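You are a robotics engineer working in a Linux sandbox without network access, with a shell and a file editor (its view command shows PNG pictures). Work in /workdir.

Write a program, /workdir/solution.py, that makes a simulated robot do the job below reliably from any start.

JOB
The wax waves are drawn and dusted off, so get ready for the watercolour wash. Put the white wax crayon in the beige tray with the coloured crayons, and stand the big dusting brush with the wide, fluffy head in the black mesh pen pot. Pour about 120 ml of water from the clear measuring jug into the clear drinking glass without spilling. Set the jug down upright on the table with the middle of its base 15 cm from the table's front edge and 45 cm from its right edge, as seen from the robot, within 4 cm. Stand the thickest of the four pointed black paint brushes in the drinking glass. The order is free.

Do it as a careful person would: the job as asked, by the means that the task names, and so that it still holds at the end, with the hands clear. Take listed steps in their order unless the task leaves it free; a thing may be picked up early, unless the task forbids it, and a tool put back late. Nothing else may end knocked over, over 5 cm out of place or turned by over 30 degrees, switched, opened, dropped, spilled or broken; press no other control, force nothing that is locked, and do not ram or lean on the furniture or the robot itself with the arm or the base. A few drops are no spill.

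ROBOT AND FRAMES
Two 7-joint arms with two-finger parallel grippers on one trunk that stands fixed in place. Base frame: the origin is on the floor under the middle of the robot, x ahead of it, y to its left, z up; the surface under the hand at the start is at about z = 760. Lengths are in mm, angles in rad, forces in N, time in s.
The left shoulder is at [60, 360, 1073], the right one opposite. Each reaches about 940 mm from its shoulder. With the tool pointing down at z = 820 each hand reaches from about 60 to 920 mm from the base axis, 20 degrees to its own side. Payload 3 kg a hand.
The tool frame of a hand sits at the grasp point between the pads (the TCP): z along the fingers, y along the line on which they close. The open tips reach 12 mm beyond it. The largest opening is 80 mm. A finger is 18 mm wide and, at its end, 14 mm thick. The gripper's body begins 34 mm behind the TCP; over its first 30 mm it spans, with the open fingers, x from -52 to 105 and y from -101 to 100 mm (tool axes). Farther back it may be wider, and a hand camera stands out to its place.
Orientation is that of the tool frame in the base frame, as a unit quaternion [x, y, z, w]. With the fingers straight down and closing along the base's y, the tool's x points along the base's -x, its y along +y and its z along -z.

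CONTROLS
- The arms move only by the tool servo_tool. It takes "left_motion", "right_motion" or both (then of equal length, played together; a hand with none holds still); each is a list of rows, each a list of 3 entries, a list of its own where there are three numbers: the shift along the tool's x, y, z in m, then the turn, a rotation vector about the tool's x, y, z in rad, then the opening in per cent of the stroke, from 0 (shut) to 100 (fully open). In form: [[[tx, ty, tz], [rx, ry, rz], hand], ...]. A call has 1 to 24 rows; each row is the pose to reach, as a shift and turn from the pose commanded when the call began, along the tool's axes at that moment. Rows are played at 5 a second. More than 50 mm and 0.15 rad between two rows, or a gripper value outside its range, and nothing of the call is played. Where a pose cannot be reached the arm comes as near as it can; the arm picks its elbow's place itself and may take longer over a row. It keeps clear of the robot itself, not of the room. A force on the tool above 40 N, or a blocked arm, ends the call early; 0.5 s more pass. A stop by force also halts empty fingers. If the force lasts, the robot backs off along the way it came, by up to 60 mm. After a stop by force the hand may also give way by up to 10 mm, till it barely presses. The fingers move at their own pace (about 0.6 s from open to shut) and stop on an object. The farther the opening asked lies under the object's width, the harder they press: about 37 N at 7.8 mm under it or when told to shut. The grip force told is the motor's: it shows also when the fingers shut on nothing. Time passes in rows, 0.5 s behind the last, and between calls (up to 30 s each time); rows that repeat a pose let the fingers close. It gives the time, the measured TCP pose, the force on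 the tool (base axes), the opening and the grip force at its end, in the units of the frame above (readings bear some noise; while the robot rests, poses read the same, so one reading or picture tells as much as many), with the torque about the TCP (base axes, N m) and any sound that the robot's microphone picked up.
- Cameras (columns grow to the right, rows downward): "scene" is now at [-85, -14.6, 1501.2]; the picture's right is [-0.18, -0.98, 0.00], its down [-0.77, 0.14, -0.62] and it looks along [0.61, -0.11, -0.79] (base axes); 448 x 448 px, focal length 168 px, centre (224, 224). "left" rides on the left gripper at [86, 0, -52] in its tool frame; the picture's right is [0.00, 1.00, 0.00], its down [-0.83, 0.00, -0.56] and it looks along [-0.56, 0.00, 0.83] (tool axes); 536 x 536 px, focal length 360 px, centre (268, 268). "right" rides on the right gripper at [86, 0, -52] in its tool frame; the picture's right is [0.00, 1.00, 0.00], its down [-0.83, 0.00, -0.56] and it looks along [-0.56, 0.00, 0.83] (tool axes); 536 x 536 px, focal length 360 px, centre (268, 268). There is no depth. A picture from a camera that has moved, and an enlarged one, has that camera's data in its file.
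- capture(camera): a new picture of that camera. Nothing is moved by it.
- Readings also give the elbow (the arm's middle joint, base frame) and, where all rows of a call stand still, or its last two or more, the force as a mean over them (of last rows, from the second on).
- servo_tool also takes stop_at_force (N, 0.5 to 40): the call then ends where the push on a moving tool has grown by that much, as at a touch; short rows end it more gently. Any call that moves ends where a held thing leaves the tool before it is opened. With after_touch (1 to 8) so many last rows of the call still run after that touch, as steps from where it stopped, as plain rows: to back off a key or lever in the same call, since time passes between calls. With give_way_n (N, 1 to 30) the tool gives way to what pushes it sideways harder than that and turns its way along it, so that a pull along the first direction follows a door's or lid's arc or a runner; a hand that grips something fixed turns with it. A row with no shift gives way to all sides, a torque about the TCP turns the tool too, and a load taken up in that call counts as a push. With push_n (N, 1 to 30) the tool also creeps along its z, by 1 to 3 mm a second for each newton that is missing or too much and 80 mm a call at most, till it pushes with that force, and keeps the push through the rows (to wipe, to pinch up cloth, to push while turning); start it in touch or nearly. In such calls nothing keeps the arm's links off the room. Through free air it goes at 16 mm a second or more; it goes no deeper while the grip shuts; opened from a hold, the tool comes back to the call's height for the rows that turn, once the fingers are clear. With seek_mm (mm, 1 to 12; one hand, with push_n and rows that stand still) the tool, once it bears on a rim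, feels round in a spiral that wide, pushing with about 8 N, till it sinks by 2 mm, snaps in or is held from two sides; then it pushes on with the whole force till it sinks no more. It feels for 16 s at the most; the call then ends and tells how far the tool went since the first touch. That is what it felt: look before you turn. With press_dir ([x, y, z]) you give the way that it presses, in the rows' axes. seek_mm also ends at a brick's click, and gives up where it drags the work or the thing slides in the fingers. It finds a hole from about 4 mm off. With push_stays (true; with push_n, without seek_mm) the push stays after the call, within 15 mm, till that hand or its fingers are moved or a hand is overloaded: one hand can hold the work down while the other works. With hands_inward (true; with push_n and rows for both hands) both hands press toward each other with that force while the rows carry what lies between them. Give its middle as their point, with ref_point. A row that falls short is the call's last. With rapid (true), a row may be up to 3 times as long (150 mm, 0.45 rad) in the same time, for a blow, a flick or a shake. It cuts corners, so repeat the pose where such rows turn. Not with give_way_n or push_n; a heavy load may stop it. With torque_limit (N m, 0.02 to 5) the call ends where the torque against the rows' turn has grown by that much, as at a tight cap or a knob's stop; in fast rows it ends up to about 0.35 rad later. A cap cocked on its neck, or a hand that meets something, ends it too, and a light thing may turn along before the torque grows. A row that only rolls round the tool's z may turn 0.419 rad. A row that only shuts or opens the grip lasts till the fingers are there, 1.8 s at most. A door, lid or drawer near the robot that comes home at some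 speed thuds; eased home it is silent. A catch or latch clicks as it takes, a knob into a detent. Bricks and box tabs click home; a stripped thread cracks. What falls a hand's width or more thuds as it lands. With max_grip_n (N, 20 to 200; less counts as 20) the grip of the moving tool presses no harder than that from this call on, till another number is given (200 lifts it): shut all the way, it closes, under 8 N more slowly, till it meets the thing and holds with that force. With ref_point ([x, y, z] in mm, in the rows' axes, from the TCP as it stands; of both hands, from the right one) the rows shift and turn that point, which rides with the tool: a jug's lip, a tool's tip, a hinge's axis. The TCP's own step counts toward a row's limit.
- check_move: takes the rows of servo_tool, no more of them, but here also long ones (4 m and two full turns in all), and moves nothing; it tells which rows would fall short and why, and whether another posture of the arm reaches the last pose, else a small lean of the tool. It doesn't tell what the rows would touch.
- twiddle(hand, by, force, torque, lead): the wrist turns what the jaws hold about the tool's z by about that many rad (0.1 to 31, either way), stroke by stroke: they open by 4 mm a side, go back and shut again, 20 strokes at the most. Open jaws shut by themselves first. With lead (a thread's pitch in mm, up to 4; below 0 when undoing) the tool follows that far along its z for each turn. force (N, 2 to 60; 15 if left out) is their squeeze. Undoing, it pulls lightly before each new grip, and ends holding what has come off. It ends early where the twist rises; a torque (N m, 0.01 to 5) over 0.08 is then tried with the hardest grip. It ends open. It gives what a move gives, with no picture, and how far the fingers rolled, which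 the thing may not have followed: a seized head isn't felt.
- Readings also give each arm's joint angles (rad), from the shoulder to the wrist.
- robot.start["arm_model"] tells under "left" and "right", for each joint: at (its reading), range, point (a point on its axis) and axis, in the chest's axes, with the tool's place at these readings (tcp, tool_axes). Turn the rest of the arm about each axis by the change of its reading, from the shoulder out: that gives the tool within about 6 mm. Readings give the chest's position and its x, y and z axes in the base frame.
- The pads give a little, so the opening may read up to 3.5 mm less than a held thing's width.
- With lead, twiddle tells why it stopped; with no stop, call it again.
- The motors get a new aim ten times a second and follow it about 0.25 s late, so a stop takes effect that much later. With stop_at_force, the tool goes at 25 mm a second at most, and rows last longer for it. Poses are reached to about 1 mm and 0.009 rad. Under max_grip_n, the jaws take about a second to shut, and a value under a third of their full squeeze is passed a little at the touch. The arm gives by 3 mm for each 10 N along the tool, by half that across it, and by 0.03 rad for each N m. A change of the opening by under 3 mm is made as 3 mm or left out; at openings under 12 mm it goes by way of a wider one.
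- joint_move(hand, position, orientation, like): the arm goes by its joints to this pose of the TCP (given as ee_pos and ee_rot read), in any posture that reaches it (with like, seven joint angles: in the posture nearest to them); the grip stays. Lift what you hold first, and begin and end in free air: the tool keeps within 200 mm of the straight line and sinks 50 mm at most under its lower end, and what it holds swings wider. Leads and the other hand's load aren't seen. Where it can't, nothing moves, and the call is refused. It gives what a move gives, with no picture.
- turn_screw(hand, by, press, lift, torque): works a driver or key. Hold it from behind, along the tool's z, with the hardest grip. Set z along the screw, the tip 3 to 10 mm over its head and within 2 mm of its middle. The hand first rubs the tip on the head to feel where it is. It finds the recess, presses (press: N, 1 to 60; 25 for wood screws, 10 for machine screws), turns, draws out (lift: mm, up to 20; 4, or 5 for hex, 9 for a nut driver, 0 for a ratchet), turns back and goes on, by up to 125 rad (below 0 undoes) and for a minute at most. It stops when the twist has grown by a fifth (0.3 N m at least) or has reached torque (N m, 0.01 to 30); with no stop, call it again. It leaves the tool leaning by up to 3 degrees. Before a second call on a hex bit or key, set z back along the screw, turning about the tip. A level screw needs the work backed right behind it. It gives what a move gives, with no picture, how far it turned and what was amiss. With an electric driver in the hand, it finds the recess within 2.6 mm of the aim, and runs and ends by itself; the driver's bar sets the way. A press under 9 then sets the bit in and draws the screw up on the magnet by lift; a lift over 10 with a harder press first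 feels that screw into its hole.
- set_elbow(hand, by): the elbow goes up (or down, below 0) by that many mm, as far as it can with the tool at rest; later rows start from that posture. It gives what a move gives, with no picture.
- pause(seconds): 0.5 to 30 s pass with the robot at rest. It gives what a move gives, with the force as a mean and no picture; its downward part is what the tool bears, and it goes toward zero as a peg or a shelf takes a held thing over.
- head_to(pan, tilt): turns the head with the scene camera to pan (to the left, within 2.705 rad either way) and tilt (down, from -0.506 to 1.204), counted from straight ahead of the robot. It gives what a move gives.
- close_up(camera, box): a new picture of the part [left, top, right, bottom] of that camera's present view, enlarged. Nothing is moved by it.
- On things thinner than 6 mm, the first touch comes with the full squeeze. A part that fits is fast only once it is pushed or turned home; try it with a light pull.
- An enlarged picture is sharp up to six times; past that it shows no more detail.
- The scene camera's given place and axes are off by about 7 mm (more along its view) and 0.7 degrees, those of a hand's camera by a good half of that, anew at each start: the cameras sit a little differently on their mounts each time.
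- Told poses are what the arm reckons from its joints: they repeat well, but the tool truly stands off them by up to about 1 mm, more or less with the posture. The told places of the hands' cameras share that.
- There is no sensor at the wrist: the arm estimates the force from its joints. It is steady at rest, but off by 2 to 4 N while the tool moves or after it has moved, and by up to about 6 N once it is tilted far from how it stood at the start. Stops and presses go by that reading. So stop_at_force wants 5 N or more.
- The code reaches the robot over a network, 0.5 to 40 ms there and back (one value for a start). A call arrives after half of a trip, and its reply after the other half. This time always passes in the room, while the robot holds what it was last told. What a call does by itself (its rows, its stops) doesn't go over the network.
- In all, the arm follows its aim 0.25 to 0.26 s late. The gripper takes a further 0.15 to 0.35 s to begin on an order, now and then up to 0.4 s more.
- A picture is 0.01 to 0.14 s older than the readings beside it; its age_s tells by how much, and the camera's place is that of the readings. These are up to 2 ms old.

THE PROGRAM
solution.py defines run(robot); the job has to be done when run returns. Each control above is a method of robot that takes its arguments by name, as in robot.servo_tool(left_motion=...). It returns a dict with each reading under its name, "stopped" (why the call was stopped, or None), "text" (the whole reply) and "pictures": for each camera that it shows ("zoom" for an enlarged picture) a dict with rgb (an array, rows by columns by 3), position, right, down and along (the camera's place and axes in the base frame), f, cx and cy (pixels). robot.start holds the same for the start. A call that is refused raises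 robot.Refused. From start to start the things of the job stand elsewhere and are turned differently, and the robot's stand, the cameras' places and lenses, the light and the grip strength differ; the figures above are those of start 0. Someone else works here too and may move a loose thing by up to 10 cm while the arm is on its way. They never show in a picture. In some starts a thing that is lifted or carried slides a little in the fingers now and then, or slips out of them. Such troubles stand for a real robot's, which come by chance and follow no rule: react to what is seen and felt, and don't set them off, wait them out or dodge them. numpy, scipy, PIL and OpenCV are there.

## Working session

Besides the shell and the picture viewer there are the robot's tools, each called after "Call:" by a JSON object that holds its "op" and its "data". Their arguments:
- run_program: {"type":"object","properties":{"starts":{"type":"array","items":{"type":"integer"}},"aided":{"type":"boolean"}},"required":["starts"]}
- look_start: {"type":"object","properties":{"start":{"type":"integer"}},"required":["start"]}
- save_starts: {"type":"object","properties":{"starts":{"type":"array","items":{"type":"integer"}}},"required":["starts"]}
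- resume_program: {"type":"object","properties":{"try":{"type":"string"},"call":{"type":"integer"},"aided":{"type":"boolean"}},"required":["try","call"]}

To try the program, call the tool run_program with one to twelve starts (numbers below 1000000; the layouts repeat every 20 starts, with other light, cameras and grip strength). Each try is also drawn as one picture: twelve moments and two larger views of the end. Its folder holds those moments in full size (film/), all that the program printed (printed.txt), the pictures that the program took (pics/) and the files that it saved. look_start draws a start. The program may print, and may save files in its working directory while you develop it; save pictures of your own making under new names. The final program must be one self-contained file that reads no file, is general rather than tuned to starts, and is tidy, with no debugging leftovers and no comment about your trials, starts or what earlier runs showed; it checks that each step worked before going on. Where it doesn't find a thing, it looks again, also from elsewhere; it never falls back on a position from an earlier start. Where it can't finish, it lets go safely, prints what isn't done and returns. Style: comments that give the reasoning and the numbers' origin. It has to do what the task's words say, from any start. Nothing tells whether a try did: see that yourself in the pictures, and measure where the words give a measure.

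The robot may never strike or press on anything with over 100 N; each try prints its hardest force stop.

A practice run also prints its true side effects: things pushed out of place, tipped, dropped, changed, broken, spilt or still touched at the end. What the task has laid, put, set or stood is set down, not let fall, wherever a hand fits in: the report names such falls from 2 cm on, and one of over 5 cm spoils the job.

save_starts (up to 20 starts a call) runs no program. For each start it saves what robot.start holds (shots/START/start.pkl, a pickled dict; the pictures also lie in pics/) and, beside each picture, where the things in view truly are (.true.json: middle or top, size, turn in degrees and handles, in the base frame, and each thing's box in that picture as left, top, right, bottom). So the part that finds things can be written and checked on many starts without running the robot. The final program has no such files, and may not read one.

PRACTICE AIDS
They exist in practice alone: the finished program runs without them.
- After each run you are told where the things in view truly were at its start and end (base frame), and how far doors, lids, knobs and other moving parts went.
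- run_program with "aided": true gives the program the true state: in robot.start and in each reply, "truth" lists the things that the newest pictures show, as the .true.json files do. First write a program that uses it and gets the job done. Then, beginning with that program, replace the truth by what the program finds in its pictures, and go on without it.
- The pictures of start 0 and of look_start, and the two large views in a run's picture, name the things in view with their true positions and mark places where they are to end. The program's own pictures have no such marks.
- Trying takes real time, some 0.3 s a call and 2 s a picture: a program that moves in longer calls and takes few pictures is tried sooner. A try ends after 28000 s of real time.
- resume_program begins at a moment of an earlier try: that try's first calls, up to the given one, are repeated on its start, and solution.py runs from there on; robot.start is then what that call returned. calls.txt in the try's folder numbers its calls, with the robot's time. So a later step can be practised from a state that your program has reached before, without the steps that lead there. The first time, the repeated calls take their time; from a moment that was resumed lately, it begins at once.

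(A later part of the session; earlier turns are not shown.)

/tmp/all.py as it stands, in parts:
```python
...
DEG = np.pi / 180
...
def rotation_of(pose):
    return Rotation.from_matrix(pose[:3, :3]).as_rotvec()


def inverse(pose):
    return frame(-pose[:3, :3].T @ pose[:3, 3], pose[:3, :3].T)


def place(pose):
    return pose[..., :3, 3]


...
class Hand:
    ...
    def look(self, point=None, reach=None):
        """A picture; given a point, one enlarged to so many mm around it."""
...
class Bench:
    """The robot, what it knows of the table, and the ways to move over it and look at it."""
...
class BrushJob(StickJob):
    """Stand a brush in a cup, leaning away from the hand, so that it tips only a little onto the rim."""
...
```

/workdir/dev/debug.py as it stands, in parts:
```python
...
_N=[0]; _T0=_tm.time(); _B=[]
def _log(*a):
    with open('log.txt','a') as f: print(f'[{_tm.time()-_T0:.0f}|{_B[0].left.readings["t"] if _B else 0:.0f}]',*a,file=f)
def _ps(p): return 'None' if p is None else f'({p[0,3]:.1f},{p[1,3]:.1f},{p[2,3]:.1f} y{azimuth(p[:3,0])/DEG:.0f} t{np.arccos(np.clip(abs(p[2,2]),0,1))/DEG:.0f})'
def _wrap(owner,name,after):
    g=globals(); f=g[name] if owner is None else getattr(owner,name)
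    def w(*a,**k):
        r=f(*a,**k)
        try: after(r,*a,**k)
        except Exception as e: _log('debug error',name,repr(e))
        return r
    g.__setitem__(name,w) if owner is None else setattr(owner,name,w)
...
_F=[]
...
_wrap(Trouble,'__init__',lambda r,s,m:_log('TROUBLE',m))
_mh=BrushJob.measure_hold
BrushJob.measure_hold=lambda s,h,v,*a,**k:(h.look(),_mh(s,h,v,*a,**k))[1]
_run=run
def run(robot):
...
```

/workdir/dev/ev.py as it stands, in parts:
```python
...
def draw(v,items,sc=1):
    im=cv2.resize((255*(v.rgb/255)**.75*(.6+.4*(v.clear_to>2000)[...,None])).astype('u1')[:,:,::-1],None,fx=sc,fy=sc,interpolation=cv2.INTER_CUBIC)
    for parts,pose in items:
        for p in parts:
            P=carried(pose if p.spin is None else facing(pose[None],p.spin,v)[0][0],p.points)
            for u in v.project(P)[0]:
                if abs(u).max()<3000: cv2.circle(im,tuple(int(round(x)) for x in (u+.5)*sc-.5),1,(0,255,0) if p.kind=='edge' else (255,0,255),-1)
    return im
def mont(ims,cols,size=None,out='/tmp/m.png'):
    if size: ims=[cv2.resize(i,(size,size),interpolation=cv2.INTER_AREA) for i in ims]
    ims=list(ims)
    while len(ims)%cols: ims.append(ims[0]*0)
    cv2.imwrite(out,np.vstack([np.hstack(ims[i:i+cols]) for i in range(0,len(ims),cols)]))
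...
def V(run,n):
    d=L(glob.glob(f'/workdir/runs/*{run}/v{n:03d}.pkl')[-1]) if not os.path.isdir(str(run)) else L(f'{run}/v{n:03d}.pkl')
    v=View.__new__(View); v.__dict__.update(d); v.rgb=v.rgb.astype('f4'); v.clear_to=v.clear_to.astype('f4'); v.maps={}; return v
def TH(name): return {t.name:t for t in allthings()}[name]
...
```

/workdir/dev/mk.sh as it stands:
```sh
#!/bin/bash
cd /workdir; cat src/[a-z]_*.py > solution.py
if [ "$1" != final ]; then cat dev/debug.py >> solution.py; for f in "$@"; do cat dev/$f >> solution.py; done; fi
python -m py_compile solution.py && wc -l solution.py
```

```bash
cd /workdir/dev; python - <<'E'
s=open('debug.py').read()
s=s.replace('''_mh=BrushJob.measure_hold
BrushJob.measure_hold=lambda s,h,v,*a,**k:(h.look(),_mh(s,h,v,*a,**k))[1]
''','''_wrap(CrayonJob,'measure_hold',lambda r,s,h,v,*a,**k:_log('hold crayon',_N[0]-1,(rotation_of(h.held@inverse(h.held0))/DEG).round(1),place(h.held@inverse(h.held0)).round(1)))
_cf=Bench.confirm
def _confirm(t,v,p):
    r=_cf(t,v,p); _log('confirm',t.name,v.n,r,len(p),round(_F[-1][1],2),_ps(t.pose)); return r
Bench.confirm=staticmethod(_confirm)
''')
open('debug.py','w').write(s)
E
(timeout 500 python t8.py 0 20 0, 2>&1 | cut -c1-200 | tail -22); cd ..; dev/mk.sh
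```

```text
0 [162, 68]| l s-5 t15 o50 [0.7, 0.1, 3.0]| l s50 t25 o28 [2.6, 0.8, 1.3]| r s79 t0 o80.0 [0.3, 0.0, 0.4] A300 cam45[0.0, 4.8]| l s-25 t25 o50 [0.0, 0.0, 0.6] 5s
1 [151, 133]| l s7 t35 o50 [1.6, 0.2, 1.7]| l s37 t15 o50 [2.5, 0.9, 4.3]| r s79 t0 o80.0 [1.6, 1.3, 0.2] A0 cam105[0.2, 4.8]| l s-30 t45 o50 [0.9, 0.0, 1.5] 6s
2 [60, 63]| l s1 t15 o50 [0.7, 0.1, 2.5]| l s40 t25 o50 [1.7, 1.3, 1.0]| r s79 t0 o80.0 [0.2, 0.0, 0.4] A300 cam75[0.0, 4.8]| l s-70 t25 o50 [2.7, 0.0, 2.0] 5s
3 [105, 75]| l s4 t25 o50 [1.1, 0.0, 3.0]| l s42 t45 o50 [2.3, 0.0, 2.9]| r s79 t0 o80.0 [0.4, 0.0, 0.7] A225 cam105[0.2, 5.4]| l s-27 t35 o50 [0.6, 0.0, 2.3] 5s
4 [205, 356]| l s-5 t15 o50 [0.6, 0.0, 6.0]| l s39 t15 o50 [1.2, 0.1, 1.3]| r s79 t0 o80.0 [1.0, 0.0, 0.3] A330 cam75[0.4, 5.4]| l s-25 t25 o50 [0.0, 0.0, 1.0] 5s
5 [130, 64]| l s7 t35 o50 [1.7, 0.3, 0.2]| l s42 t45 o50 [1.7, 0.7, 3.0]| r s79 t0 o80.0 [0.3, 0.0, 0.4] A225 cam105[0.1, 4.5]| l s-27 t35 o50 [1.5, 0.0, 1.9] 5s
6 [37, 258]| l s-5 t15 o50 [0.6, 0.0, 2.3]| l s42 t45 o50 [1.3, 0.1, 2.9]| r s79 t0 o80.0 [0.1, 0.0, 0.6] A225 cam105[0.2, 5.1]| l s-25 t25 o28 [2.2, 0.0, 1.7] 5s
7 [218, 92]| l s-5 t15 o50 [0.6, 0.0, 3.2]| l s41 t35 o50 [2.2, 0.7, 1.9]| r s79 t0 o80.0 [1.5, 0.0, 0.4] A195 cam60[0.1, 5.1]| l s-27 t35 o50 [0.4, 0.0, 0.7] 5s
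8 [310, 103]| l s4 t25 o50 [1.1, 0.0, 2.8]| l s42 t45 o50 [0.8, 0.0, 3.0]| r s79 t0 o80.0 [1.2, 0.0, 0.8] A225 cam105[0.2, 5.4]| l s-15 t25 o50 [3.0, 0.7, 0.8] 5s
9 [153, 30]| l s-5 t15 o50 [1.1, 0.5, 2.5]| l s47 t25 o50 [4.4, 0.5, 2.9]| r s79 t0 o80.0 [0.0, 0.0, 1.2] A225 cam90[0.1, 5.1]| l s-27 t35 o50 [0.9, 0.0, 1.2] 5s
10 [37, 113]| l s-5 t15 o50 [0.7, 0.1, 2.7]| l s40 t25 o50 [1.1, 1.1, 1.4]| r s79 t0 o80.0 [0.0, 0.0, 0.3] A0 cam120[0.0, 4.8]| l s-25 t25 o50 [0.9, 0.0, 0.4] 5s
11 [60, 42]| l s7 t35 o50 [2.9, 0.0, 3.0]| l s42 t45 o50 [1.6, 0.6, 2.9]| r s79 t0 o80.0 [0.0, 0.0, 0.2] A225 cam105[0.0, 4.6]| l s-25 t25 o50 [0.0, 0.0, 1.7] 5s
12 [75, 73]| l s-5 t15 o50 [0.7, 0.1, 0.8]| l s40 t25 o50 [1.7, 1.0, 1.0]| r s79 t0 o80.0 [0.0, 0.0, 0.5] A315 cam90[0.0, 5.1]| l s-25 t25 o50 [0.1, 0.0, 0.6] 5s
13 [102, 99]| l s-5 t15 o50 [0.6, 0.0, 0.9]| l s40 t25 o50 [1.2, 0.1, 1.1]| r s79 t0 o80.0 [0.4, 0.0, 0.7] A225 cam105[0.2, 5.1]| l s-25 t25 o28 [1.5, 0.0, 0.6] 5s
14 [37, 30]| l s1 t15 o50 [0.7, 0.0, 4.2]| l s40 t25 o50 [4.0, 1.1, 1.0]| r s79 t0 o80.0 [0.0, 0.0, 0.3] A180 cam75[0.0, 5.1]| l s-55 t25 o28 [5.7, 0.0, 0.9] 5s
15 [37, 127]| l s-5 t15 o50 [0.6, 0.0, 2.9]| l s42 t45 o50 [3.0, 0.4, 2.9]| r s79 t0 o80.0 [0.4, 0.0, 0.4] A285 cam45[0.4, 5.0]| l s-25 t25 o28 [5.6, 0.0, 2.1] 5s
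16 [203, 22]| l s4 t25 o50 [1.3, 0.0, 5.0]| l s47 t25 o50 [5.5, 0.7, 4.8]| r s79 t0 o80.0 [0.3, 0.0, 0.2] A225 cam105[0.1, 4.5]| l s-22 t15 o50 [0.6, 0.2, 1.6] 5s
17 [59, 94]| l s7 t35 o50 [1.4, 0.0, 4.7]| l s40 t25 o50 [0.8, 0.4, 1.0]| r s79 t0 o80.0 [2.8, 0.0, 0.2] A225 cam105[0.1, 4.5]| l s-25 t25 o50 [0.3, 0.0, 0.6] 5s
18 [73, 39]| l s4 t25 o50 [1.0, 0.0, 2.7]| l s41 t35 o50 [1.2, 0.7, 1.9]| r s79 t0 o80.0 [0.3, 0.0, 0.2] A225 cam105[0.0, 5.1]| l s-25 t25 o50 [0.0, 0.0, 1.7] 5s
19 [216, 61]| l s4 t25 o50 [1.0, 0.0, 2.5]| l s40 t25 o50 [1.9, 0.7, 1.0]| r s79 t0 o80.0 [0.4, 0.0, 0.3] A300 cam60[0.0, 4.0]| l s-25 t25 o50 [0.0, 0.0, 1.4] 5s
1729 solution.py
```

Call:
{"op": "run_program", "data": {"starts": [101,103,105,106,107,108,109,116]}}

```text
start 101: the program ran to its end; ended at 398 s after 199 calls; force stops 0; side effects: none; picture: runs/019_start101/film.png
truly, at the start (base frame, mm): white wax crayon middle [736.0, 105.0, 768.0], turned 93.0 degrees; crayon tray top [394.0, 397.0, 762.0], turned -124.0 degrees; soft dusting brush middle [313.0, -13.0, 770.0], turned 112.0 degrees; pen pot top [540.0, 340.0, 764.0], turned -90.0 degrees; measuring jug middle [383.0, -194.0, 832.0], turned 5.0 degrees; brush glass middle [388.0, 224.0, 806.0], turned 85.0 degrees; front of the craft table top [405.0, 50.0, 760.0], turned -90.0 degrees; thick paint brush middle [535.0, 38.0, 766.0], turned -74.0 degrees; brush glass top [388.0, 224.0, 772.0], turned 85.0 degrees; pen pot middle [540.0, 340.0, 809.0], turned -90.0 degrees; mixing flap middle [618.0, -121.0, 771.0], turned to 180.0 degrees (shut 0.0, open 180.0); dark indigo paint pan middle [658.0, -161.0, 766.0], turned -101.0 degrees; brown paint pan middle [655.0, -177.0, 766.0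], turned -101.0 degrees; pink paint pan middle [661.0, -145.0, 766.0], turned -101.0 degrees; orange pan of yellow paint middle [665.0, -123.0, 766.0], turned -101.0 degrees; red paint pan middle [693.0, -162.0, 766.0], turned -101.0 degrees
truly, at the end (base frame, mm): crayon tray top [394.0, 397.0, 762.0], turned -124.0 degrees; soft dusting brush middle [549.0, 345.0, 849.0], turned 30.0 degrees; pen pot top [532.0, 334.0, 764.0], turned -91.0 degrees; measuring jug middle [436.0, -251.0, 832.0], turned -2.0 degrees; brush glass middle [388.0, 224.0, 806.0], turned 85.0 degrees; front of the craft table top [405.0, 50.0, 760.0], turned -90.0 degrees; thick paint brush middle [351.0, 219.0, 862.0], turned 0.0 degrees; pen pot middle [532.0, 334.0, 809.0], turned -91.0 degrees; blue wax crayon middle [411.0, 421.0, 766.0], turned -33.0 degrees; crayon tray middle [394.0, 397.0, 769.0], turned -124.0 degrees; roll of paper tape middle [595.0, -460.0, 766.0], turned -90.0 degrees; practice card middle [660.0, 440.0, 760.0], turned -86.0 degrees; heat tool switch middle [719.0, -553.0, 815.0], slid to 0.0 (shut 0.0, open 12.0); flat greeting card middle [640.0, 580.0, 760.0], turned -93.0 degrees
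truly, parts that move: mixing flap turns from 0 (shut) to 180 (open) degrees: 180 at the start, 180 to 180 on the way, 180 at the end; heat tool switch slides from 0 (shut) to 12 (open) mm: 0 at the start, 0 to 0 on the way, 0 at the end; pan clip slides from 0 (shut) to 1 (open) mm: -0.1 at the start, -0.1 to -0.1 on the way, -0.1 at the end
The glass holds about 115 ml.
The jug stands 149 mm from the front edge and 450 mm from the right one.
The jug stands 152 mm from the front edge and 450 mm from the right one.
All done.

start 103: the program ran to its end; ended at 411 s after 206 calls; force stops 0; side effects: none; picture: runs/019_start103/film.png
truly, at the start (base frame, mm): white wax crayon middle [736.0, 5.0, 768.0], turned 93.0 degrees; crayon tray top [344.0, 272.0, 762.0], turned -69.0 degrees; soft dusting brush middle [347.0, -41.0, 770.0], turned 68.0 degrees; pen pot top [528.0, 253.0, 764.0], turned -165.0 degrees; measuring jug middle [393.0, -295.0, 832.0], turned 72.0 degrees; brush glass middle [477.0, -46.0, 806.0], turned 32.0 degrees; front of the craft table top [405.0, -50.0, 760.0], turned -90.0 degrees; thick paint brush middle [562.0, -9.0, 766.0], turned -86.0 degrees; pen pot middle [528.0, 253.0, 809.0], turned -165.0 degrees; mixing flap middle [618.0, -221.0, 771.0], turned to 180.0 degrees (shut 0.0, open 180.0); brown paint pan middle [655.0, -277.0, 766.0], turned -101.0 degrees; dark indigo paint pan middle [658.0, -261.0, 766.0], turned -101.0 degrees; pink paint pan middle [661.0, -245.0, 766.0], turned -101.0 degrees; orange pan of yellow paint middle [665.0, -223.0, 766.0], turned -101.0 degrees; dark green paint pan middle [690.0, -282.0, 766.0], turned -101.0 degrees; red paint pan middle [693.0, -262.0, 766.0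], turned -101.0 degrees
truly, at the end (base frame, mm): white wax crayon middle [353.0, 242.0, 766.0], turned -17.0 degrees; crayon tray top [344.0, 272.0, 762.0], turned -69.0 degrees; soft dusting brush middle [508.0, 259.0, 849.0], turned 162.0 degrees; measuring jug middle [432.0, -356.0, 832.0], turned -36.0 degrees; brush glass middle [477.0, -46.0, 806.0], turned 32.0 degrees; front of the craft table top [405.0, -50.0, 760.0], turned -90.0 degrees; thick paint brush middle [440.0, -49.0, 862.0], turned 1.0 degrees; pen pot middle [528.0, 253.0, 809.0], turned -165.0 degrees; yellow wax crayon middle [322.0, 332.0, 766.0], turned 21.0 degrees; orange wax crayon middle [326.0, 321.0, 766.0], turned 22.0 degrees; red wax crayon middle [330.0, 310.0, 766.0], turned 21.0 degrees; blue wax crayon middle [334.0, 300.0, 766.0], turned 22.0 degrees; green wax crayon middle [338.0, 289.0, 766.0], turned 21.0 degrees; crayon tray middle [344.0, 272.0, 769.0], turned -69.0 degrees; roll of paper tape middle [595.0, -560.0, 766.0], turned -90.0 degrees; flat greeting card middle [640.0, 480.0, 760.0], turned -93.0 degrees
truly, parts that move: mixing flap turns from 0 (shut) to 180 (open) degrees: 180 at the start, 180 to 180 on the way, 180 at the end
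The glass holds about 117 ml.
The jug stands 152 mm from the front edge and 451 mm from the right one.
The jug stands 150 mm from the front edge and 451 mm from the right one.
All done.

start 105: the program ran to its end; ended at 453 s after 239 calls; force stops 0; side effects: none; picture: runs/019_start105/film.png
truly, at the start (base frame, mm): white wax crayon middle [786.0, 5.0, 768.0], turned 93.0 degrees; crayon tray top [447.0, 237.0, 762.0], turned 66.0 degrees; soft dusting brush middle [362.0, 15.0, 770.0], turned 104.0 degrees; pen pot top [590.0, 240.0, 764.0], turned -90.0 degrees; measuring jug middle [413.0, -336.0, 832.0], turned -39.0 degrees; brush glass middle [481.0, -13.0, 806.0], turned 151.0 degrees; front of the craft table top [455.0, -50.0, 760.0], turned -90.0 degrees; thick paint brush middle [603.0, -34.0, 766.0], turned 75.0 degrees; mixing flap middle [668.0, -221.0, 771.0], turned to 180.0 degrees (shut 0.0, open 180.0); brown paint pan middle [705.0, -277.0, 766.0], turned -101.0 degrees; dark indigo paint pan middle [708.0, -261.0, 766.0], turned -101.0 degrees; pink paint pan middle [711.0, -245.0, 766.0], turned -101.0 degrees; orange pan of yellow paint middle [715.0, -223.0, 766.0], turned -101.0 degrees; dark green paint pan middle [740.0, -282.0, 766.0], turned -101.0 degrees; red paint pan middle [743.0, -262.0, 766.0], turned -101.0 degrees; dark violet paint pan middle [719.0, -204.0, 766.0], turned -101.0 degrees
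truly, at the end (base frame, mm): white wax crayon middle [786.0, 5.0, 768.0], turned 93.0 degrees; crayon tray top [447.0, 237.0, 762.0], turned 66.0 degrees; soft dusting brush middle [570.0, 244.0, 849.0], turned 164.0 degrees; pen pot top [590.0, 240.0, 764.0], turned -90.0 degrees; measuring jug middle [485.0, -355.0, 832.0], turned -26.0 degrees; brush glass middle [481.0, -13.0, 806.0], turned 151.0 degrees; front of the craft table top [455.0, -50.0, 760.0], turned -90.0 degrees; thick paint brush middle [444.0, -11.0, 862.0], turned 0.0 degrees; pen pot middle [590.0, 240.0, 809.0], turned -90.0 degrees; crayon tray middle [447.0, 237.0, 769.0], turned 66.0 degrees; green wax crayon middle [440.0, 220.0, 766.0], turned 156.0 degrees; blue wax crayon middle [435.0, 210.0, 766.0], turned 158.0 degrees; roll of paper tape middle [645.0, -560.0, 766.0], turned -90.0 degrees; red wax crayon middle [431.0, 199.0, 766.0], turned 156.0 degrees; orange wax crayon middle [426.0, 189.0, 766.0], turned 158.0 degrees; yellow wax crayon middle [421.0, 178.0, 766.0], turned 156.0 degrees
truly, parts that move: mixing flap turns from 0 (shut) to 180 (open) degrees: 180 at the start, 180 to 180 on the way, 180 at the end
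The glass holds about 119 ml.
The jug stands 153 mm from the front edge and 450 mm from the right one.
The jug stands 153 mm from the front edge and 449 mm from the right one.
Not done: put the white crayon in the tray.

start 106: the program ran to its end; ended at 494 s after 253 calls; force stops 0; side effects: none; picture: runs/019_start106/film.png
truly, at the start (base frame, mm): white wax crayon middle [736.0, 55.0, 768.0], turned 93.0 degrees; crayon tray top [471.0, 125.0, 762.0], turned 80.0 degrees; soft dusting brush middle [310.0, 237.0, 770.0], turned 73.0 degrees; pen pot top [540.0, 290.0, 764.0], turned -90.0 degrees; measuring jug middle [476.0, -374.0, 832.0], turned 6.0 degrees; brush glass middle [491.0, -71.0, 806.0], turned -146.0 degrees; front of the craft table top [405.0, 0.0, 760.0], turned -90.0 degrees; thick paint brush middle [570.0, 99.0, 766.0], turned -90.0 degrees; brush glass top [491.0, -71.0, 772.0], turned -146.0 degrees; pen pot middle [540.0, 290.0, 809.0], turned -90.0 degrees; mixing flap middle [618.0, -171.0, 771.0], turned to 180.0 degrees (shut 0.0, open 180.0); brown paint pan middle [655.0, -227.0, 766.0], turned -101.0 degrees; dark indigo paint pan middle [658.0, -211.0, 766.0], turned -101.0 degrees; pink paint pan middle [661.0, -195.0, 766.0], turned -101.0 degrees; orange pan of yellow paint middle [665.0, -173.0, 766.0], turned -101.0 degrees; dark green paint pan middle [690.0, -232.0, 766.0], turned -101.0 degrees
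truly, at the end (base frame, mm): crayon tray top [471.0, 125.0, 762.0], turned 80.0 degrees; soft dusting brush middle [522.0, 299.0, 850.0], turned 161.0 degrees; measuring jug middle [434.0, -300.0, 832.0], turned -4.0 degrees; brush glass middle [491.0, -71.0, 806.0], turned -146.0 degrees; front of the craft table top [405.0, 0.0, 760.0], turned -90.0 degrees; thick paint brush middle [456.0, -59.0, 862.0], turned -16.0 degrees; pen pot middle [540.0, 290.0, 809.0], turned -90.0 degrees; roll of paper tape middle [595.0, -510.0, 766.0], turned -90.0 degrees; flat greeting card middle [640.0, 530.0, 760.0], turned -93.0 degrees; practice card middle [660.0, 390.0, 760.0], turned -86.0 degrees
truly, parts that move: mixing flap turns from 0 (shut) to 180 (open) degrees: 180 at the start, 180 to 180 on the way, 180 at the end; heat tool switch slides from 0 (shut) to 12 (open) mm: 0 at the start, 0 to 0 on the way, 0 at the end; watercolour tin lid turns from 0 (shut) to 180 (open) degrees: 180 at the start, 180 to 180 on the way, 180 at the end
The glass holds about 113 ml.
The jug stands 148 mm from the front edge and 450 mm from the right one.
The jug stands 147 mm from the front edge and 451 mm from the right one.
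Not done: put the white crayon in the tray.

start 107: the program ran to its end; ended at 392 s after 202 calls; force stops 0; side effects: none; picture: runs/019_start107/film.png
truly, at the start (base frame, mm): white wax crayon middle [736.0, 155.0, 768.0], turned 93.0 degrees; crayon tray top [468.0, 276.0, 762.0], turned -99.0 degrees; soft dusting brush middle [297.0, 120.0, 770.0], turned -84.0 degrees; pen pot top [529.0, 434.0, 764.0], turned 86.0 degrees; measuring jug middle [384.0, -183.0, 832.0], turned 170.0 degrees; brush glass middle [443.0, 85.0, 806.0], turned -166.0 degrees; front of the craft table top [405.0, 100.0, 760.0], turned -90.0 degrees; thick paint brush middle [569.0, 70.0, 766.0], turned -105.0 degrees; mixing flap middle [618.0, -71.0, 771.0], turned to 180.0 degrees (shut 0.0, open 180.0); brown paint pan middle [655.0, -127.0, 766.0], turned -101.0 degrees; dark indigo paint pan middle [658.0, -111.0, 766.0], turned -101.0 degrees; blue wax crayon middle [473.0, 305.0, 766.0], turned -8.0 degrees; red wax crayon middle [474.0, 316.0, 766.0], turned -9.0 degrees; green wax crayon middle [471.0, 294.0, 766.0], turned -9.0 degrees; orange wax crayon middle [476.0, 328.0, 766.0], turned -8.0 degrees; pink paint pan middle [661.0, -95.0, 766.0], turned -101.0 degrees
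truly, at the end (base frame, mm): white wax crayon middle [464.0, 247.0, 766.0], turned 133.0 degrees; crayon tray top [468.0, 276.0, 762.0], turned -99.0 degrees; soft dusting brush middle [512.0, 436.0, 849.0], turned 180.0 degrees; pen pot top [533.0, 434.0, 764.0], turned 86.0 degrees; measuring jug middle [430.0, -185.0, 832.0], turned 54.0 degrees; brush glass middle [443.0, 85.0, 806.0], turned -166.0 degrees; front of the craft table top [405.0, 100.0, 760.0], turned -90.0 degrees; thick paint brush middle [407.0, 91.0, 862.0], turned -7.0 degrees; pen pot middle [533.0, 434.0, 809.0], turned 86.0 degrees; yellow wax crayon middle [478.0, 339.0, 766.0], turned -9.0 degrees; orange wax crayon middle [476.0, 328.0, 766.0], turned -8.0 degrees; red wax crayon middle [474.0, 316.0, 766.0], turned -9.0 degrees; blue wax crayon middle [473.0, 305.0, 766.0], turned -8.0 degrees; green wax crayon middle [471.0, 294.0, 766.0], turned -9.0 degrees; roll of paper tape middle [595.0, -410.0, 766.0], turned -90.0 degrees; crayon tray middle [468.0, 276.0, 769.0], turned -99.0 degrees
truly, parts that move: mixing flap turns from 0 (shut) to 180 (open) degrees: 180 at the start, 180 to 180 on the way, 180 at the end; heat tool switch slides from 0 (shut) to 12 (open) mm: 0 at the start, 0 to 0 on the way, 0 at the end; pan clip slides from 0 (shut) to 1 (open) mm: -0.1 at the start, -0.1 to -0.1 on the way, -0.1 at the end
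The glass holds about 124 ml.
The jug stands 152 mm from the front edge and 454 mm from the right one.
The jug stands 151 mm from the front edge and 453 mm from the right one.
All done.

start 108: the program ran to its end; ended at 440 s after 227 calls; force stops 0; side effects: none; picture: runs/019_start108/film.png
truly, at the start (base frame, mm): white wax crayon middle [736.0, 5.0, 768.0], turned 93.0 degrees; crayon tray top [358.0, 276.0, 762.0], turned 104.0 degrees; soft dusting brush middle [297.0, 52.0, 770.0], turned 87.0 degrees; pen pot top [538.0, 339.0, 764.0], turned -175.0 degrees; measuring jug middle [379.0, -411.0, 832.0], turned 85.0 degrees; brush glass middle [432.0, -79.0, 806.0], turned 32.0 degrees; front of the craft table top [405.0, -50.0, 760.0], turned -90.0 degrees; thick paint brush middle [541.0, -125.0, 766.0], turned -75.0 degrees; brush glass top [432.0, -79.0, 772.0], turned 32.0 degrees; pen pot middle [538.0, 339.0, 809.0], turned -175.0 degrees; yellow wax crayon middle [374.0, 214.0, 766.0], turned -166.0 degrees; orange wax crayon middle [371.0, 225.0, 766.0], turned -164.0 degrees; red wax crayon middle [368.0, 236.0, 766.0], turned -166.0 degrees; blue wax crayon middle [365.0, 247.0, 766.0], turned -164.0 degrees; mixing flap middle [618.0, -221.0, 771.0], turned to 180.0 degrees (shut 0.0, open 180.0); green wax crayon middle [363.0, 258.0, 766.0], turned -166.0 degrees
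truly, at the end (base frame, mm): white wax crayon middle [352.0, 303.0, 766.0], turned 157.0 degrees; crayon tray top [358.0, 276.0, 762.0], turned 105.0 degrees; soft dusting brush middle [517.0, 337.0, 849.0], turned -178.0 degrees; pen pot top [538.0, 339.0, 764.0], turned -175.0 degrees; measuring jug middle [420.0, -334.0, 832.0], turned 89.0 degrees; brush glass middle [438.0, -79.0, 806.0], turned 32.0 degrees; front of the craft table top [405.0, -50.0, 760.0], turned -90.0 degrees; thick paint brush middle [401.0, -81.0, 862.0], turned 0.0 degrees; pen pot middle [538.0, 339.0, 809.0], turned -175.0 degrees; crayon tray middle [358.0, 276.0, 769.0], turned 105.0 degrees; green wax crayon middle [363.0, 258.0, 766.0], turned -165.0 degrees; blue wax crayon middle [365.0, 247.0, 766.0], turned -164.0 degrees; roll of paper tape middle [595.0, -560.0, 766.0], turned -90.0 degrees; red wax crayon middle [368.0, 236.0, 766.0], turned -165.0 degrees; orange wax crayon middle [371.0, 225.0, 766.0], turned -164.0 degrees; flat greeting card middle [640.0, 480.0, 760.0], turned -93.0 degrees
truly, parts that move: mixing flap turns from 0 (shut) to 180 (open) degrees: 180 at the start, 180 to 180 on the way, 180 at the end; pan clip slides from 0 (shut) to 1 (open) mm: -0.1 at the start, -0.1 to -0.1 on the way, -0.1 at the end
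Trouble: the white crayon slipped out of the fingers.
The glass holds about 123 ml.
The jug stands 150 mm from the front edge and 450 mm from the right one.
The jug stands 152 mm from the front edge and 451 mm from the right one.
All done.

start 109: the program ran to its end; ended at 1783 s after 968 calls; force stops 0; side effects: none; picture: runs/019_start109/film.png
truly, at the start (base frame, mm): white wax crayon middle [736.0, 155.0, 768.0], turned 93.0 degrees; crayon tray top [415.0, 419.0, 762.0], turned 87.0 degrees; soft dusting brush middle [330.0, 180.0, 770.0], turned -90.0 degrees; pen pot top [531.0, 349.0, 764.0], turned 96.0 degrees; measuring jug middle [488.0, -207.0, 832.0], turned 44.0 degrees; brush glass middle [411.0, 65.0, 806.0], turned 18.0 degrees; front of the craft table top [405.0, 100.0, 760.0], turned -90.0 degrees; thick paint brush middle [552.0, 49.0, 766.0], turned 81.0 degrees; pen pot middle [531.0, 349.0, 809.0], turned 96.0 degrees; yellow wax crayon middle [412.0, 355.0, 766.0], turned 177.0 degrees; orange wax crayon middle [413.0, 366.0, 766.0], turned 178.0 degrees; red wax crayon middle [413.0, 378.0, 766.0], turned 177.0 degrees; blue wax crayon middle [414.0, 389.0, 766.0], turned 178.0 degrees; green wax crayon middle [414.0, 401.0, 766.0], turned 177.0 degrees; crayon tray middle [415.0, 419.0, 769.0], turned 87.0 degrees; fine paint brush middle [672.0, 323.0, 763.0], turned 4.0 degrees
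truly, at the end (base frame, mm): white wax crayon middle [415.0, 448.0, 766.0], turned 139.0 degrees; crayon tray top [415.0, 419.0, 762.0], turned 87.0 degrees; soft dusting brush middle [520.0, 356.0, 849.0], turned 154.0 degrees; pen pot top [539.0, 347.0, 764.0], turned 94.0 degrees; measuring jug middle [434.0, -198.0, 832.0], turned 25.0 degrees; brush glass middle [411.0, 65.0, 806.0], turned 18.0 degrees; front of the craft table top [405.0, 100.0, 760.0], turned -90.0 degrees; pen pot middle [539.0, 347.0, 809.0], turned 94.0 degrees; green wax crayon middle [414.0, 401.0, 766.0], turned 177.0 degrees; crayon tray middle [415.0, 419.0, 769.0], turned 87.0 degrees; blue wax crayon middle [414.0, 389.0, 766.0], turned 178.0 degrees; red wax crayon middle [413.0, 378.0, 766.0], turned 177.0 degrees; orange wax crayon middle [413.0, 366.0, 766.0], turned 178.0 degrees; roll of paper tape middle [595.0, -410.0, 766.0], turned -90.0 degrees; heat tool switch middle [719.0, -503.0, 815.0], slid to 0.0 (shut 0.0, open 12.0); practice card middle [660.0, 490.0, 760.0], turned -86.0 degrees
truly, parts that move: mixing flap turns from 0 (shut) to 180 (open) degrees: 180 at the start, 180 to 180 on the way, 180 at the end; heat tool switch slides from 0 (shut) to 12 (open) mm: 0 at the start, 0 to 0 on the way, 0 at the end; watercolour tin lid turns from 0 (shut) to 180 (open) degrees: 180 at the start, 180 to 180 on the way, 180 at the end; pan clip slides from 0 (shut) to 1 (open) mm: -0.1 at the start, -0.1 to -0.1 on the way, -0.1 at the end
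Trouble: the dusting brush is nowhere to be seen.
Trouble: the dusting brush is nowhere to be seen.
Trouble: the dusting brush is nowhere to be seen.
Trouble: the dusting brush is nowhere to be seen.
Trouble: the dusting brush is nowhere to be seen.
The glass holds about 119 ml.
The jug stands 152 mm from the front edge and 444 mm from the right one.
Trouble: the dusting brush is nowhere to be seen.
Trouble: the dusting brush is nowhere to be seen.
Trouble: the dusting brush is nowhere to be seen.
Trouble: the dusting brush is nowhere to be seen.
Trouble: the dusting brush is nowhere to be seen.
The jug stands 152 mm from the front edge and 445 mm from the right one.
Not done: stand the dusting brush in the pen pot.

start 116: the program ran to its end; ended at 2854 s after 1747 calls; force stops 3, the hardest at 40 N; side effects: crayon tray was pushed out of place; orange crayon was pushed out of place; green crayon was pushed out of place; blue crayon was pushed out of place; red crayon was pushed out of place; yellow crayon was pushed out of place; picture: runs/019_start116/film.png
truly, at the start (base frame, mm): white wax crayon middle [786.0, 5.0, 768.0], turned 93.0 degrees; crayon tray top [381.0, 258.0, 762.0], turned -1.0 degrees; soft dusting brush middle [380.0, 30.0, 770.0], turned -90.0 degrees; pen pot top [586.0, 251.0, 764.0], turned -172.0 degrees; measuring jug middle [534.0, -350.0, 832.0], turned 167.0 degrees; brush glass middle [456.0, -73.0, 806.0], turned -170.0 degrees; front of the craft table top [455.0, -50.0, 760.0], turned -90.0 degrees; thick paint brush middle [592.0, -91.0, 766.0], turned 115.0 degrees; pen pot middle [586.0, 251.0, 809.0], turned -172.0 degrees; mixing flap middle [668.0, -221.0, 771.0], turned to 180.0 degrees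 (shut 0.0, open 180.0); brown paint pan middle [705.0, -277.0, 766.0], turned -101.0 degrees; dark indigo paint pan middle [708.0, -261.0, 766.0], turned -101.0 degrees; fine paint brush middle [722.0, 173.0, 763.0], turned 4.0 degrees; pink paint pan middle [711.0, -245.0, 766.0], turned -101.0 degrees; dark green paint pan middle [740.0, -282.0, 766.0], turned -101.0 degrees; orange pan of yellow paint middle [715.0, -223.0, 766.0], turned -101.0 degrees
truly, at the end (base frame, mm): white wax crayon middle [575.0, 206.0, 764.0], turned -6.0 degrees; crayon tray top [532.0, -18.0, 770.0], turned 89.0 degrees; soft dusting brush middle [569.0, 259.0, 849.0], turned 155.0 degrees; pen pot top [588.0, 249.0, 764.0], turned -173.0 degrees; measuring jug middle [463.0, -362.0, 832.0], turned -121.0 degrees; brush glass middle [440.0, -82.0, 806.0], turned -175.0 degrees; front of the craft table top [455.0, -50.0, 760.0], turned -90.0 degrees; thick paint brush middle [591.0, -95.0, 766.0], turned 116.0 degrees; brush glass top [440.0, -82.0, 772.0], turned -175.0 degrees; pen pot middle [588.0, 249.0, 809.0], turned -173.0 degrees; roll of paper tape middle [645.0, -560.0, 766.0], turned -90.0 degrees
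truly, parts that move: mixing flap turns from 0 (shut) to 180 (open) degrees: 180 at the start, 180 to 180 on the way, 180 at the end; pan clip slides from 0 (shut) to 1 (open) mm: -0.1 at the start, -0.1 to -0.1 on the way, -0.1 at the end; watercolour tin lid turns from 0 (shut) to 180 (open) degrees: 180 at the start, 180 to 180 on the way, 180 at the end; heat tool switch slides from 0 (shut) to 12 (open) mm: 0 at the start, 0 to 0 on the way, 0 at the end; water mister trigger turns from 0 (shut) to 20 (open) degrees: -0 at the start, -0 to -0 on the way, -0 at the end
Trouble: the white crayon slipped out of the fingers.
Trouble: the white crayon could not be lined up.
Trouble: the white crayon could not be lined up.
Trouble: the white crayon could not be lined up.
Trouble: the white crayon could not be lined up.
Trouble: the white crayon slipped out of the fingers.
Trouble: the dusting brush met something on its way down.
Trouble: the dusting brush met something on its way down.
Trouble: the dusting brush met something on its way down.
Trouble: the dusting brush met something on its way down.
Trouble: the dusting brush met something on its way down.
The glass holds about 119 ml.
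The jug stands 149 mm from the front edge and 445 mm from the right one.
Trouble: the thick paint brush is nowhere to be seen.
Trouble: the thick paint brush is nowhere to be seen.
Trouble: the thick paint brush is nowhere to be seen.
Trouble: the thick paint brush is nowhere to be seen.
Trouble: the thick paint brush is nowhere to be seen.
Trouble: the white crayon is nowhere to be seen.
Trouble: the white crayon is nowhere to be seen.
Trouble: the white crayon is nowhere to be seen.
Trouble: the white crayon is nowhere to be seen.
Trouble: the white crayon is nowhere to be seen.
Trouble: the left arm fell short.
Trouble: the dusting brush did not stay in the pen pot.
Trouble: the left arm was stopped: stopped in row 13 (left hand): the force on the tool passed its limit at 40 N (the readings are from after the stop); the commanded pose is now the measured one.
Trouble: the left arm was stopped: stopped in row 13 (left hand): the force on the tool passed its limit at 40 N (the readings are from after the stop); the commanded pose is now the measured one.
Trouble: the left arm was stopped: stopped in row 13 (left hand): the force on the tool passed its limit at 40 N (the readings are from after the stop); the commanded pose is now the measured one.
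The jug stands 150 mm from the front edge and 449 mm from the right one.
Trouble: the thick paint brush is nowhere to be seen.
Trouble: the thick paint brush is nowhere to be seen.
Trouble: the thick paint brush is nowhere to be seen.
Trouble: the thick paint brush is nowhere to be seen.
Trouble: the thick paint brush is nowhere to be seen.
Not done: put the white crayon in the tray; stand the dusting brush in the pen pot; stand the thick paint brush in the glass.
```

```bash
cd /workdir; cp solution.py dev/v019.py
for s in 105 106; do echo == $s; grep -i "crayon\|survey" runs/019_start$s/log.txt | cut -c1-160; done; echo; head -75 runs/019_start116/log.txt | cut -c1-170
```

```text
== 105
[67|26] survey 7 (321.2,-798.8,760.0 y0 t0)
[112|26] table white crayon False (913.3,265.4,767.0 y-8 t0) [0.78 0.77 0.77]
[170|64] spot white crayon [7] False (913.3,265.4,767.0 y-8 t0) same 0.70 other 0.75
[186|72] spot white crayon [8] False (913.3,265.4,767.0 y-8 t0) same 0.70 other 0.75
[187|72] spot white crayon [7, 8] False (913.3,265.4,767.0 y-8 t0) same 0.70 other 0.74
[244|102] survey 7 (321.2,-798.8,760.0 y0 t0)
[247|102] table white crayon False (908.9,265.7,767.0 y-9 t0) [0.8  0.77 0.76]
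[272|116] spot white crayon [16] False (908.9,265.7,767.0 y-9 t0) same 0.70 other 0.75
[287|124] spot white crayon [17] False (908.9,265.7,767.0 y-9 t0) same 0.72 other 0.76
[288|124] spot white crayon [16, 17] False (908.9,265.7,767.0 y-9 t0) same 0.71 other 0.74
[341|153] survey 7 (321.2,-798.8,760.0 y0 t0)
[344|153] table white crayon False (898.2,268.0,767.0 y-8 t0) [0.78 0.77 0.76]
[371|169] spot white crayon [25] False (898.2,268.0,767.0 y-8 t0) same 0.72 other 0.76
[386|178] spot white crayon [26] False (898.2,268.0,767.0 y-8 t0) same 0.71 other 0.75
[387|178] spot white crayon [25, 26] False (898.2,268.0,767.0 y-8 t0) same 0.71 other 0.74
== 106
[59|26] survey 7 (271.9,-751.4,760.0 y0 t0)
[104|26] table white crayon False (845.0,317.9,767.0 y-9 t0) [0.76 0.74 0.74]
[159|62] spot white crayon [7] False (845.0,317.9,767.0 y-9 t0) same 0.68 other 0.75
[174|70] spot white crayon [8] False (845.0,317.9,767.0 y-9 t0) same 0.64 other 0.78
[175|70] spot white crayon [7, 8] False (845.0,317.9,767.0 y-9 t0) same 0.67 other 0.75
[231|100] survey 7 (271.9,-751.4,760.0 y0 t0)
[234|100] table white crayon False (859.6,315.4,767.0 y-8 t0) [0.77 0.76 0.75]
[257|112] spot white crayon [16] False (859.6,315.4,767.0 y-8 t0) same 0.70 other 0.76
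[272|120] spot white crayon [17] False (859.6,315.4,767.0 y-8 t0) same 0.68 other 0.78
[273|120] spot white crayon [16, 17] False (859.6,315.4,767.0 y-8 t0) same 0.70 other 0.74
[326|150] survey 7 (271.9,-751.4,760.0 y0 t0)
[329|150] table white crayon False (538.3,-753.8,767.0 y6 t0) [0.77 0.76 0.76]
[348|160] spot white crayon [25] False (538.3,-753.8,767.0 y6 t0) same 0.30 other 0.74
[365|170] spot white crayon [26] False (538.3,-753.8,767.0 y6 t0) same 0.27 other 0.76
[365|170] spot white crayon [25, 26] False (538.3,-753.8,767.0 y6 t0) same 0.28 other 0.73

[64|26] survey 7 (321.4,-798.5,760.0 y0 t0)
[68|26] table tray True (382.5,255.4,760.0 y-1 t0) [1.01 1.   1.  ]
[71|26] table pen pot True (585.4,249.9,760.0 y0 t0) [0.86 0.86 0.46]
[75|26] table jug True (547.0,-351.3,760.0 y168 t0) [0.68 0.46 0.39]
[78|26] table glass True (456.4,-73.4,760.0 y0 t0) [0.59 0.36 0.32]
[89|26] table dusting brush True (380.9,29.6,770.0 y-91 t3) [0.87 0.86 0.79]
[100|26] table thick paint brush True (593.7,-90.9,766.0 y117 t0) [0.85 0.83 0.8 ]
[110|26] table white crayon True (785.2,2.6,767.0 y94 t0) [0.91 0.86 0.77]
[163|63] best left 104 (1.4, 0) 33 (784.9,9.9,860.4 y-86 t35) [0.3 1.  0.1 1.2 0.6 0.8 1.6]
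[164|63] spot white crayon [7] True (784.9,4.2,767.0 y93 t0) same 0.96 other 0.83
[189|75] felt left 4.7 (784.7,11.3,778.9 y-87 t35) [-0.4, 1.3, 2.3]
[203|80] took white crayon left (784.5,11.4,780.2 y-87 t35) at [ 7. -0. 13.] width 7.3 34.3
[241|95] TROUBLE the white crayon slipped out of the fingers
[250|100] best left 72 (1.2, 0) 21 (451.0,224.6,859.9 y69 t25) [ 0.3  0.1  0.1  2.6 -0.8  0.6 -0.8]
[258|105] best right 57 (0.3, 0) 23 (633.4,76.3,1098.0 y-75 t6) [ 0.5  0.5  0.1  1.2  0.   1.3 -1.2]
[260|105] spot pen pot [9] True (586.1,252.1,760.0 y0 t0) same 0.96 other 0.36
[262|105] spot white crayon [10] True (478.8,216.6,767.0 y-110 t0) same 0.61 other 0.86
[275|113] best left 72 (1.1, 0) 19 (477.5,213.5,859.6 y70 t25) [ 0.3  0.1  0.1  2.5 -0.8  0.7 -0.8]
[283|118] best right 129 (0.9, 0) 18 (646.8,28.8,1160.0 y-75 t6) [ 0.5  0.5  0.1  1.2  0.1  1.4 -1.3]
[285|118] spot pen pot [11] True (586.3,252.8,760.0 y0 t0) same 0.96 other 0.39
[287|118] spot white crayon [12] True (478.6,216.3,767.0 y-109 t0) same 0.87 other 0.81
[326|137] took white crayon left (477.3,212.5,779.9 y71 t25) at [ 4. -0. 13.] width 9.2 33.5
[357|146] best left 1 (0.4, 0) 11 (414.2,252.0,858.9 y127 t25) [ 0.3  0.1  0.1  2.6 -0.3  0.9 -0.3]
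[372|150] best right 117 (5.0, 0) 55 (188.9,61.5,1091.6 y-135 t11) [ 0.8 -0.5  0.5  2.5  0.1  0.9  0.4]
[374|150] spot tray [14] False (382.5,255.4,760.0 y-1 t0) same 0.15 other 0.47
[377|150] hold crayon 15 [ 0. -3.  0.] [1.6 0.  0.8]
[380|152] best left 1 (0.4, 0) 11 (414.9,250.5,859.7 y127 t28) [ 0.3  0.1  0.1  2.5 -0.3  1.  -0.3]
[392|156] best right 55 (6.9, 0) 54 (382.5,-10.0,974.6 y-90 t24) [ 1.  -0.2 -0.2  2.6  0.6  0.5 -1.3]
[393|156] spot tray [16] False (382.5,255.4,760.0 y-1 t0) same 0.20 other 0.32
[396|156] hold crayon 17 [ 0.  2. -0.] [-0.  0. -0.]
[408|160] best right 267 (4.1, 0) 14 (383.0,9.3,1078.0 y-90 t14) [ 0.9 -0.3 -0.1  2.4  0.2  0.8 -0.9]
[410|160] spot tray [18] False (382.5,255.4,760.0 y-1 t0) same 0.26 other 0.37
[421|164] best right 127 (2.9, 0) 14 (208.3,82.1,1078.4 y-135 t14) [ 0.9 -0.4  0.4  2.5  0.   0.8  0.4]
[423|164] spot tray [19] False (382.5,255.4,760.0 y-1 t0) same 0.18 other 0.33
[423|164] spot tray [18, 19] False (382.5,255.4,760.0 y-1 t0) same 0.19 other 0.31
[436|168] best left 1 (0.0, 0) 11 (413.9,252.1,859.4 y128 t23) [ 0.3  0.1  0.1  2.6 -0.3  0.9 -0.3]
[438|168] cannot right (569.8,68.0,975.1 y-45 t24)
[439|168] cannot right (569.8,68.0,975.1 y-45 t24)
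[440|168] cannot right (569.8,68.0,975.1 y-45 t24)
[460|175] best right 64 (5.8, 0) 57 (569.8,67.9,975.0 y-45 t24) [ 0.7  0.5 -0.1  1.6  0.5  1.2 -2. ]
[462|175] spot tray [20] False (382.5,255.4,760.0 y-1 t0) same 0.27 other 0.34
[464|175] hold crayon 21 [-0. -1.  0.] [1.6 0.  0.8]
[479|180] best right 271 (4.1, 0) 16 (444.8,18.5,1077.7 y-75 t14) [ 0.8 -0.1 -0.1  2.2  0.3  0.9 -1.3]
[481|180] spot tray [22] False (382.5,255.4,760.0 y-1 t0) same 0.21 other 0.36
[493|184] best right 127 (2.7, 0) 16 (209.6,82.0,1077.9 y-135 t14) [ 0.8 -0.4  0.4  2.5  0.1  0.8  0.4]
[495|184] spot tray [23] False (382.5,255.4,760.0 y-1 t0) same 0.18 other 0.34
[495|184] spot tray [22, 23] False (382.5,255.4,760.0 y-1 t0) same 0.19 other 0.29
[508|188] best left 1 (0.2, 0) 11 (415.0,251.1,858.8 y127 t26) [ 0.3  0.1  0.1  2.5 -0.3  0.9 -0.3]
[515|191] best right 43 (8.4, 0) 55 (152.6,122.7,975.4 y-150 t24) [ 0.6 -0.2  0.9  2.5 -0.4  0.5  1.3]
[518|191] spot tray [24] False (382.5,255.4,760.0 y-1 t0) same 0.18 other 0.45
[520|191] hold crayon 25 [-0.  2. -0.] [ 0.  0. -0.]
[535|195] best right 255 (4.1, 0) 15 (207.9,81.0,1078.0 y-135 t14) [ 0.8 -0.4  0.4  2.5  0.1  0.8  0.4]
[538|195] spot tray [26] False (382.5,255.4,760.0 y-1 t0) same 0.18 other 0.33
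[551|199] best right 133 (2.9, 0) 15 (382.9,9.8,1078.0 y-90 t14) [ 0.9 -0.3 -0.1  2.4  0.2  0.8 -0.9]
[553|199] spot tray [27] False (382.5,255.4,760.0 y-1 t0) same 0.25 other 0.36
[553|199] spot tray [26, 27] False (382.5,255.4,760.0 y-1 t0) same 0.19 other 0.31
[568|204] best left 1 (0.0, 0) 11 (413.6,252.3,858.4 y128 t23) [ 0.3  0.1  0.1  2.6 -0.3  0.9 -0.3]
[581|208] best right 67 (9.7, 0) 57 (611.8,122.8,973.9 y-30 t24) [ 0.7  0.8 -0.1  1.1  0.4  1.5 -2.1]
[583|208] spot tray [28] False (382.5,255.4,760.0 y-1 t0) same 0.20 other 0.38
[586|208] hold crayon 29 [-0. -3. -0.] [1.6 0.  0.8]
[604|214] best right 271 (4.2, 0) 15 (446.5,16.7,1077.5 y-75 t14) [ 0.8 -0.1 -0.1  2.2  0.3  0.9 -1.3]
[606|214] spot tray [30] False (382.5,255.4,760.0 y-1 t0) same 0.22 other 0.35
[620|218] best right 127 (2.7, 0) 16 (208.5,81.4,1077.4 y-135 t14) [ 0.9 -0.4  0.4  2.5  0.   0.8  0.4]
[623|218] spot tray [31] False (382.5,255.4,760.0 y-1 t0) same 0.18 other 0.34
[623|218] spot tray [30, 31] False (382.5,255.4,760.0 y-1 t0) same 0.19 other 0.28
[640|222] best left 1 (0.4, 0) 11 (415.8,250.0,859.3 y128 t28) [ 0.3  0.1  0.1  2.5 -0.3  1.  -0.3]
[654|226] best right 55 (11.0, 0) 54 (382.4,-8.7,974.9 y-90 t24) [ 1.1 -0.2 -0.3  2.6  0.6  0.4 -1.3]
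[656|226] spot tray [32] False (382.5,255.4,760.0 y-1 t0) same 0.19 other 0.32
[659|226] hold crayon 33 [0. 1. 0.] [ 0.  0. -0.]
[676|230] best right 267 (4.1, 0) 14 (382.4,9.1,1077.8 y-90 t14) [ 1.  -0.3 -0.2  2.4  0.1  0.8 -0.8]
[678|230] spot tray [34] False (382.5,255.4,760.0 y-1 t0) same 0.26 other 0.38
[694|234] best right 127 (2.9, 0) 14 (208.6,81.6,1077.9 y-135 t14) [ 1.  -0.4  0.3  2.5 -0.   0.8  0.5]
[697|234] spot tray [35] False (382.5,255.4,760.0 y-1 t0) same 0.18 other 0.33
[697|234] spot tray [34, 35] False (382.5,255.4,760.0 y-1 t0) same 0.19 other 0.31
[716|238] best left 1 (0.0, 0) 11 (414.0,251.9,859.1 y128 t24) [ 0.3  0.1  0.1  2.6 -0.3  0.9 -0.3]
```

```bash
cd /workdir/dev; cat > a.py <<'E'
from ev import *
th=TH('tray'); ims=[]
for n in (9,10,11,14,15,16,18,19,20):
    v=V('019_start116',n); ims.append(draw(v,[(th.parts,v.poses['tray'])]))
mont(ims,3,536)
E
python a.py
```

```text
(no output)
```

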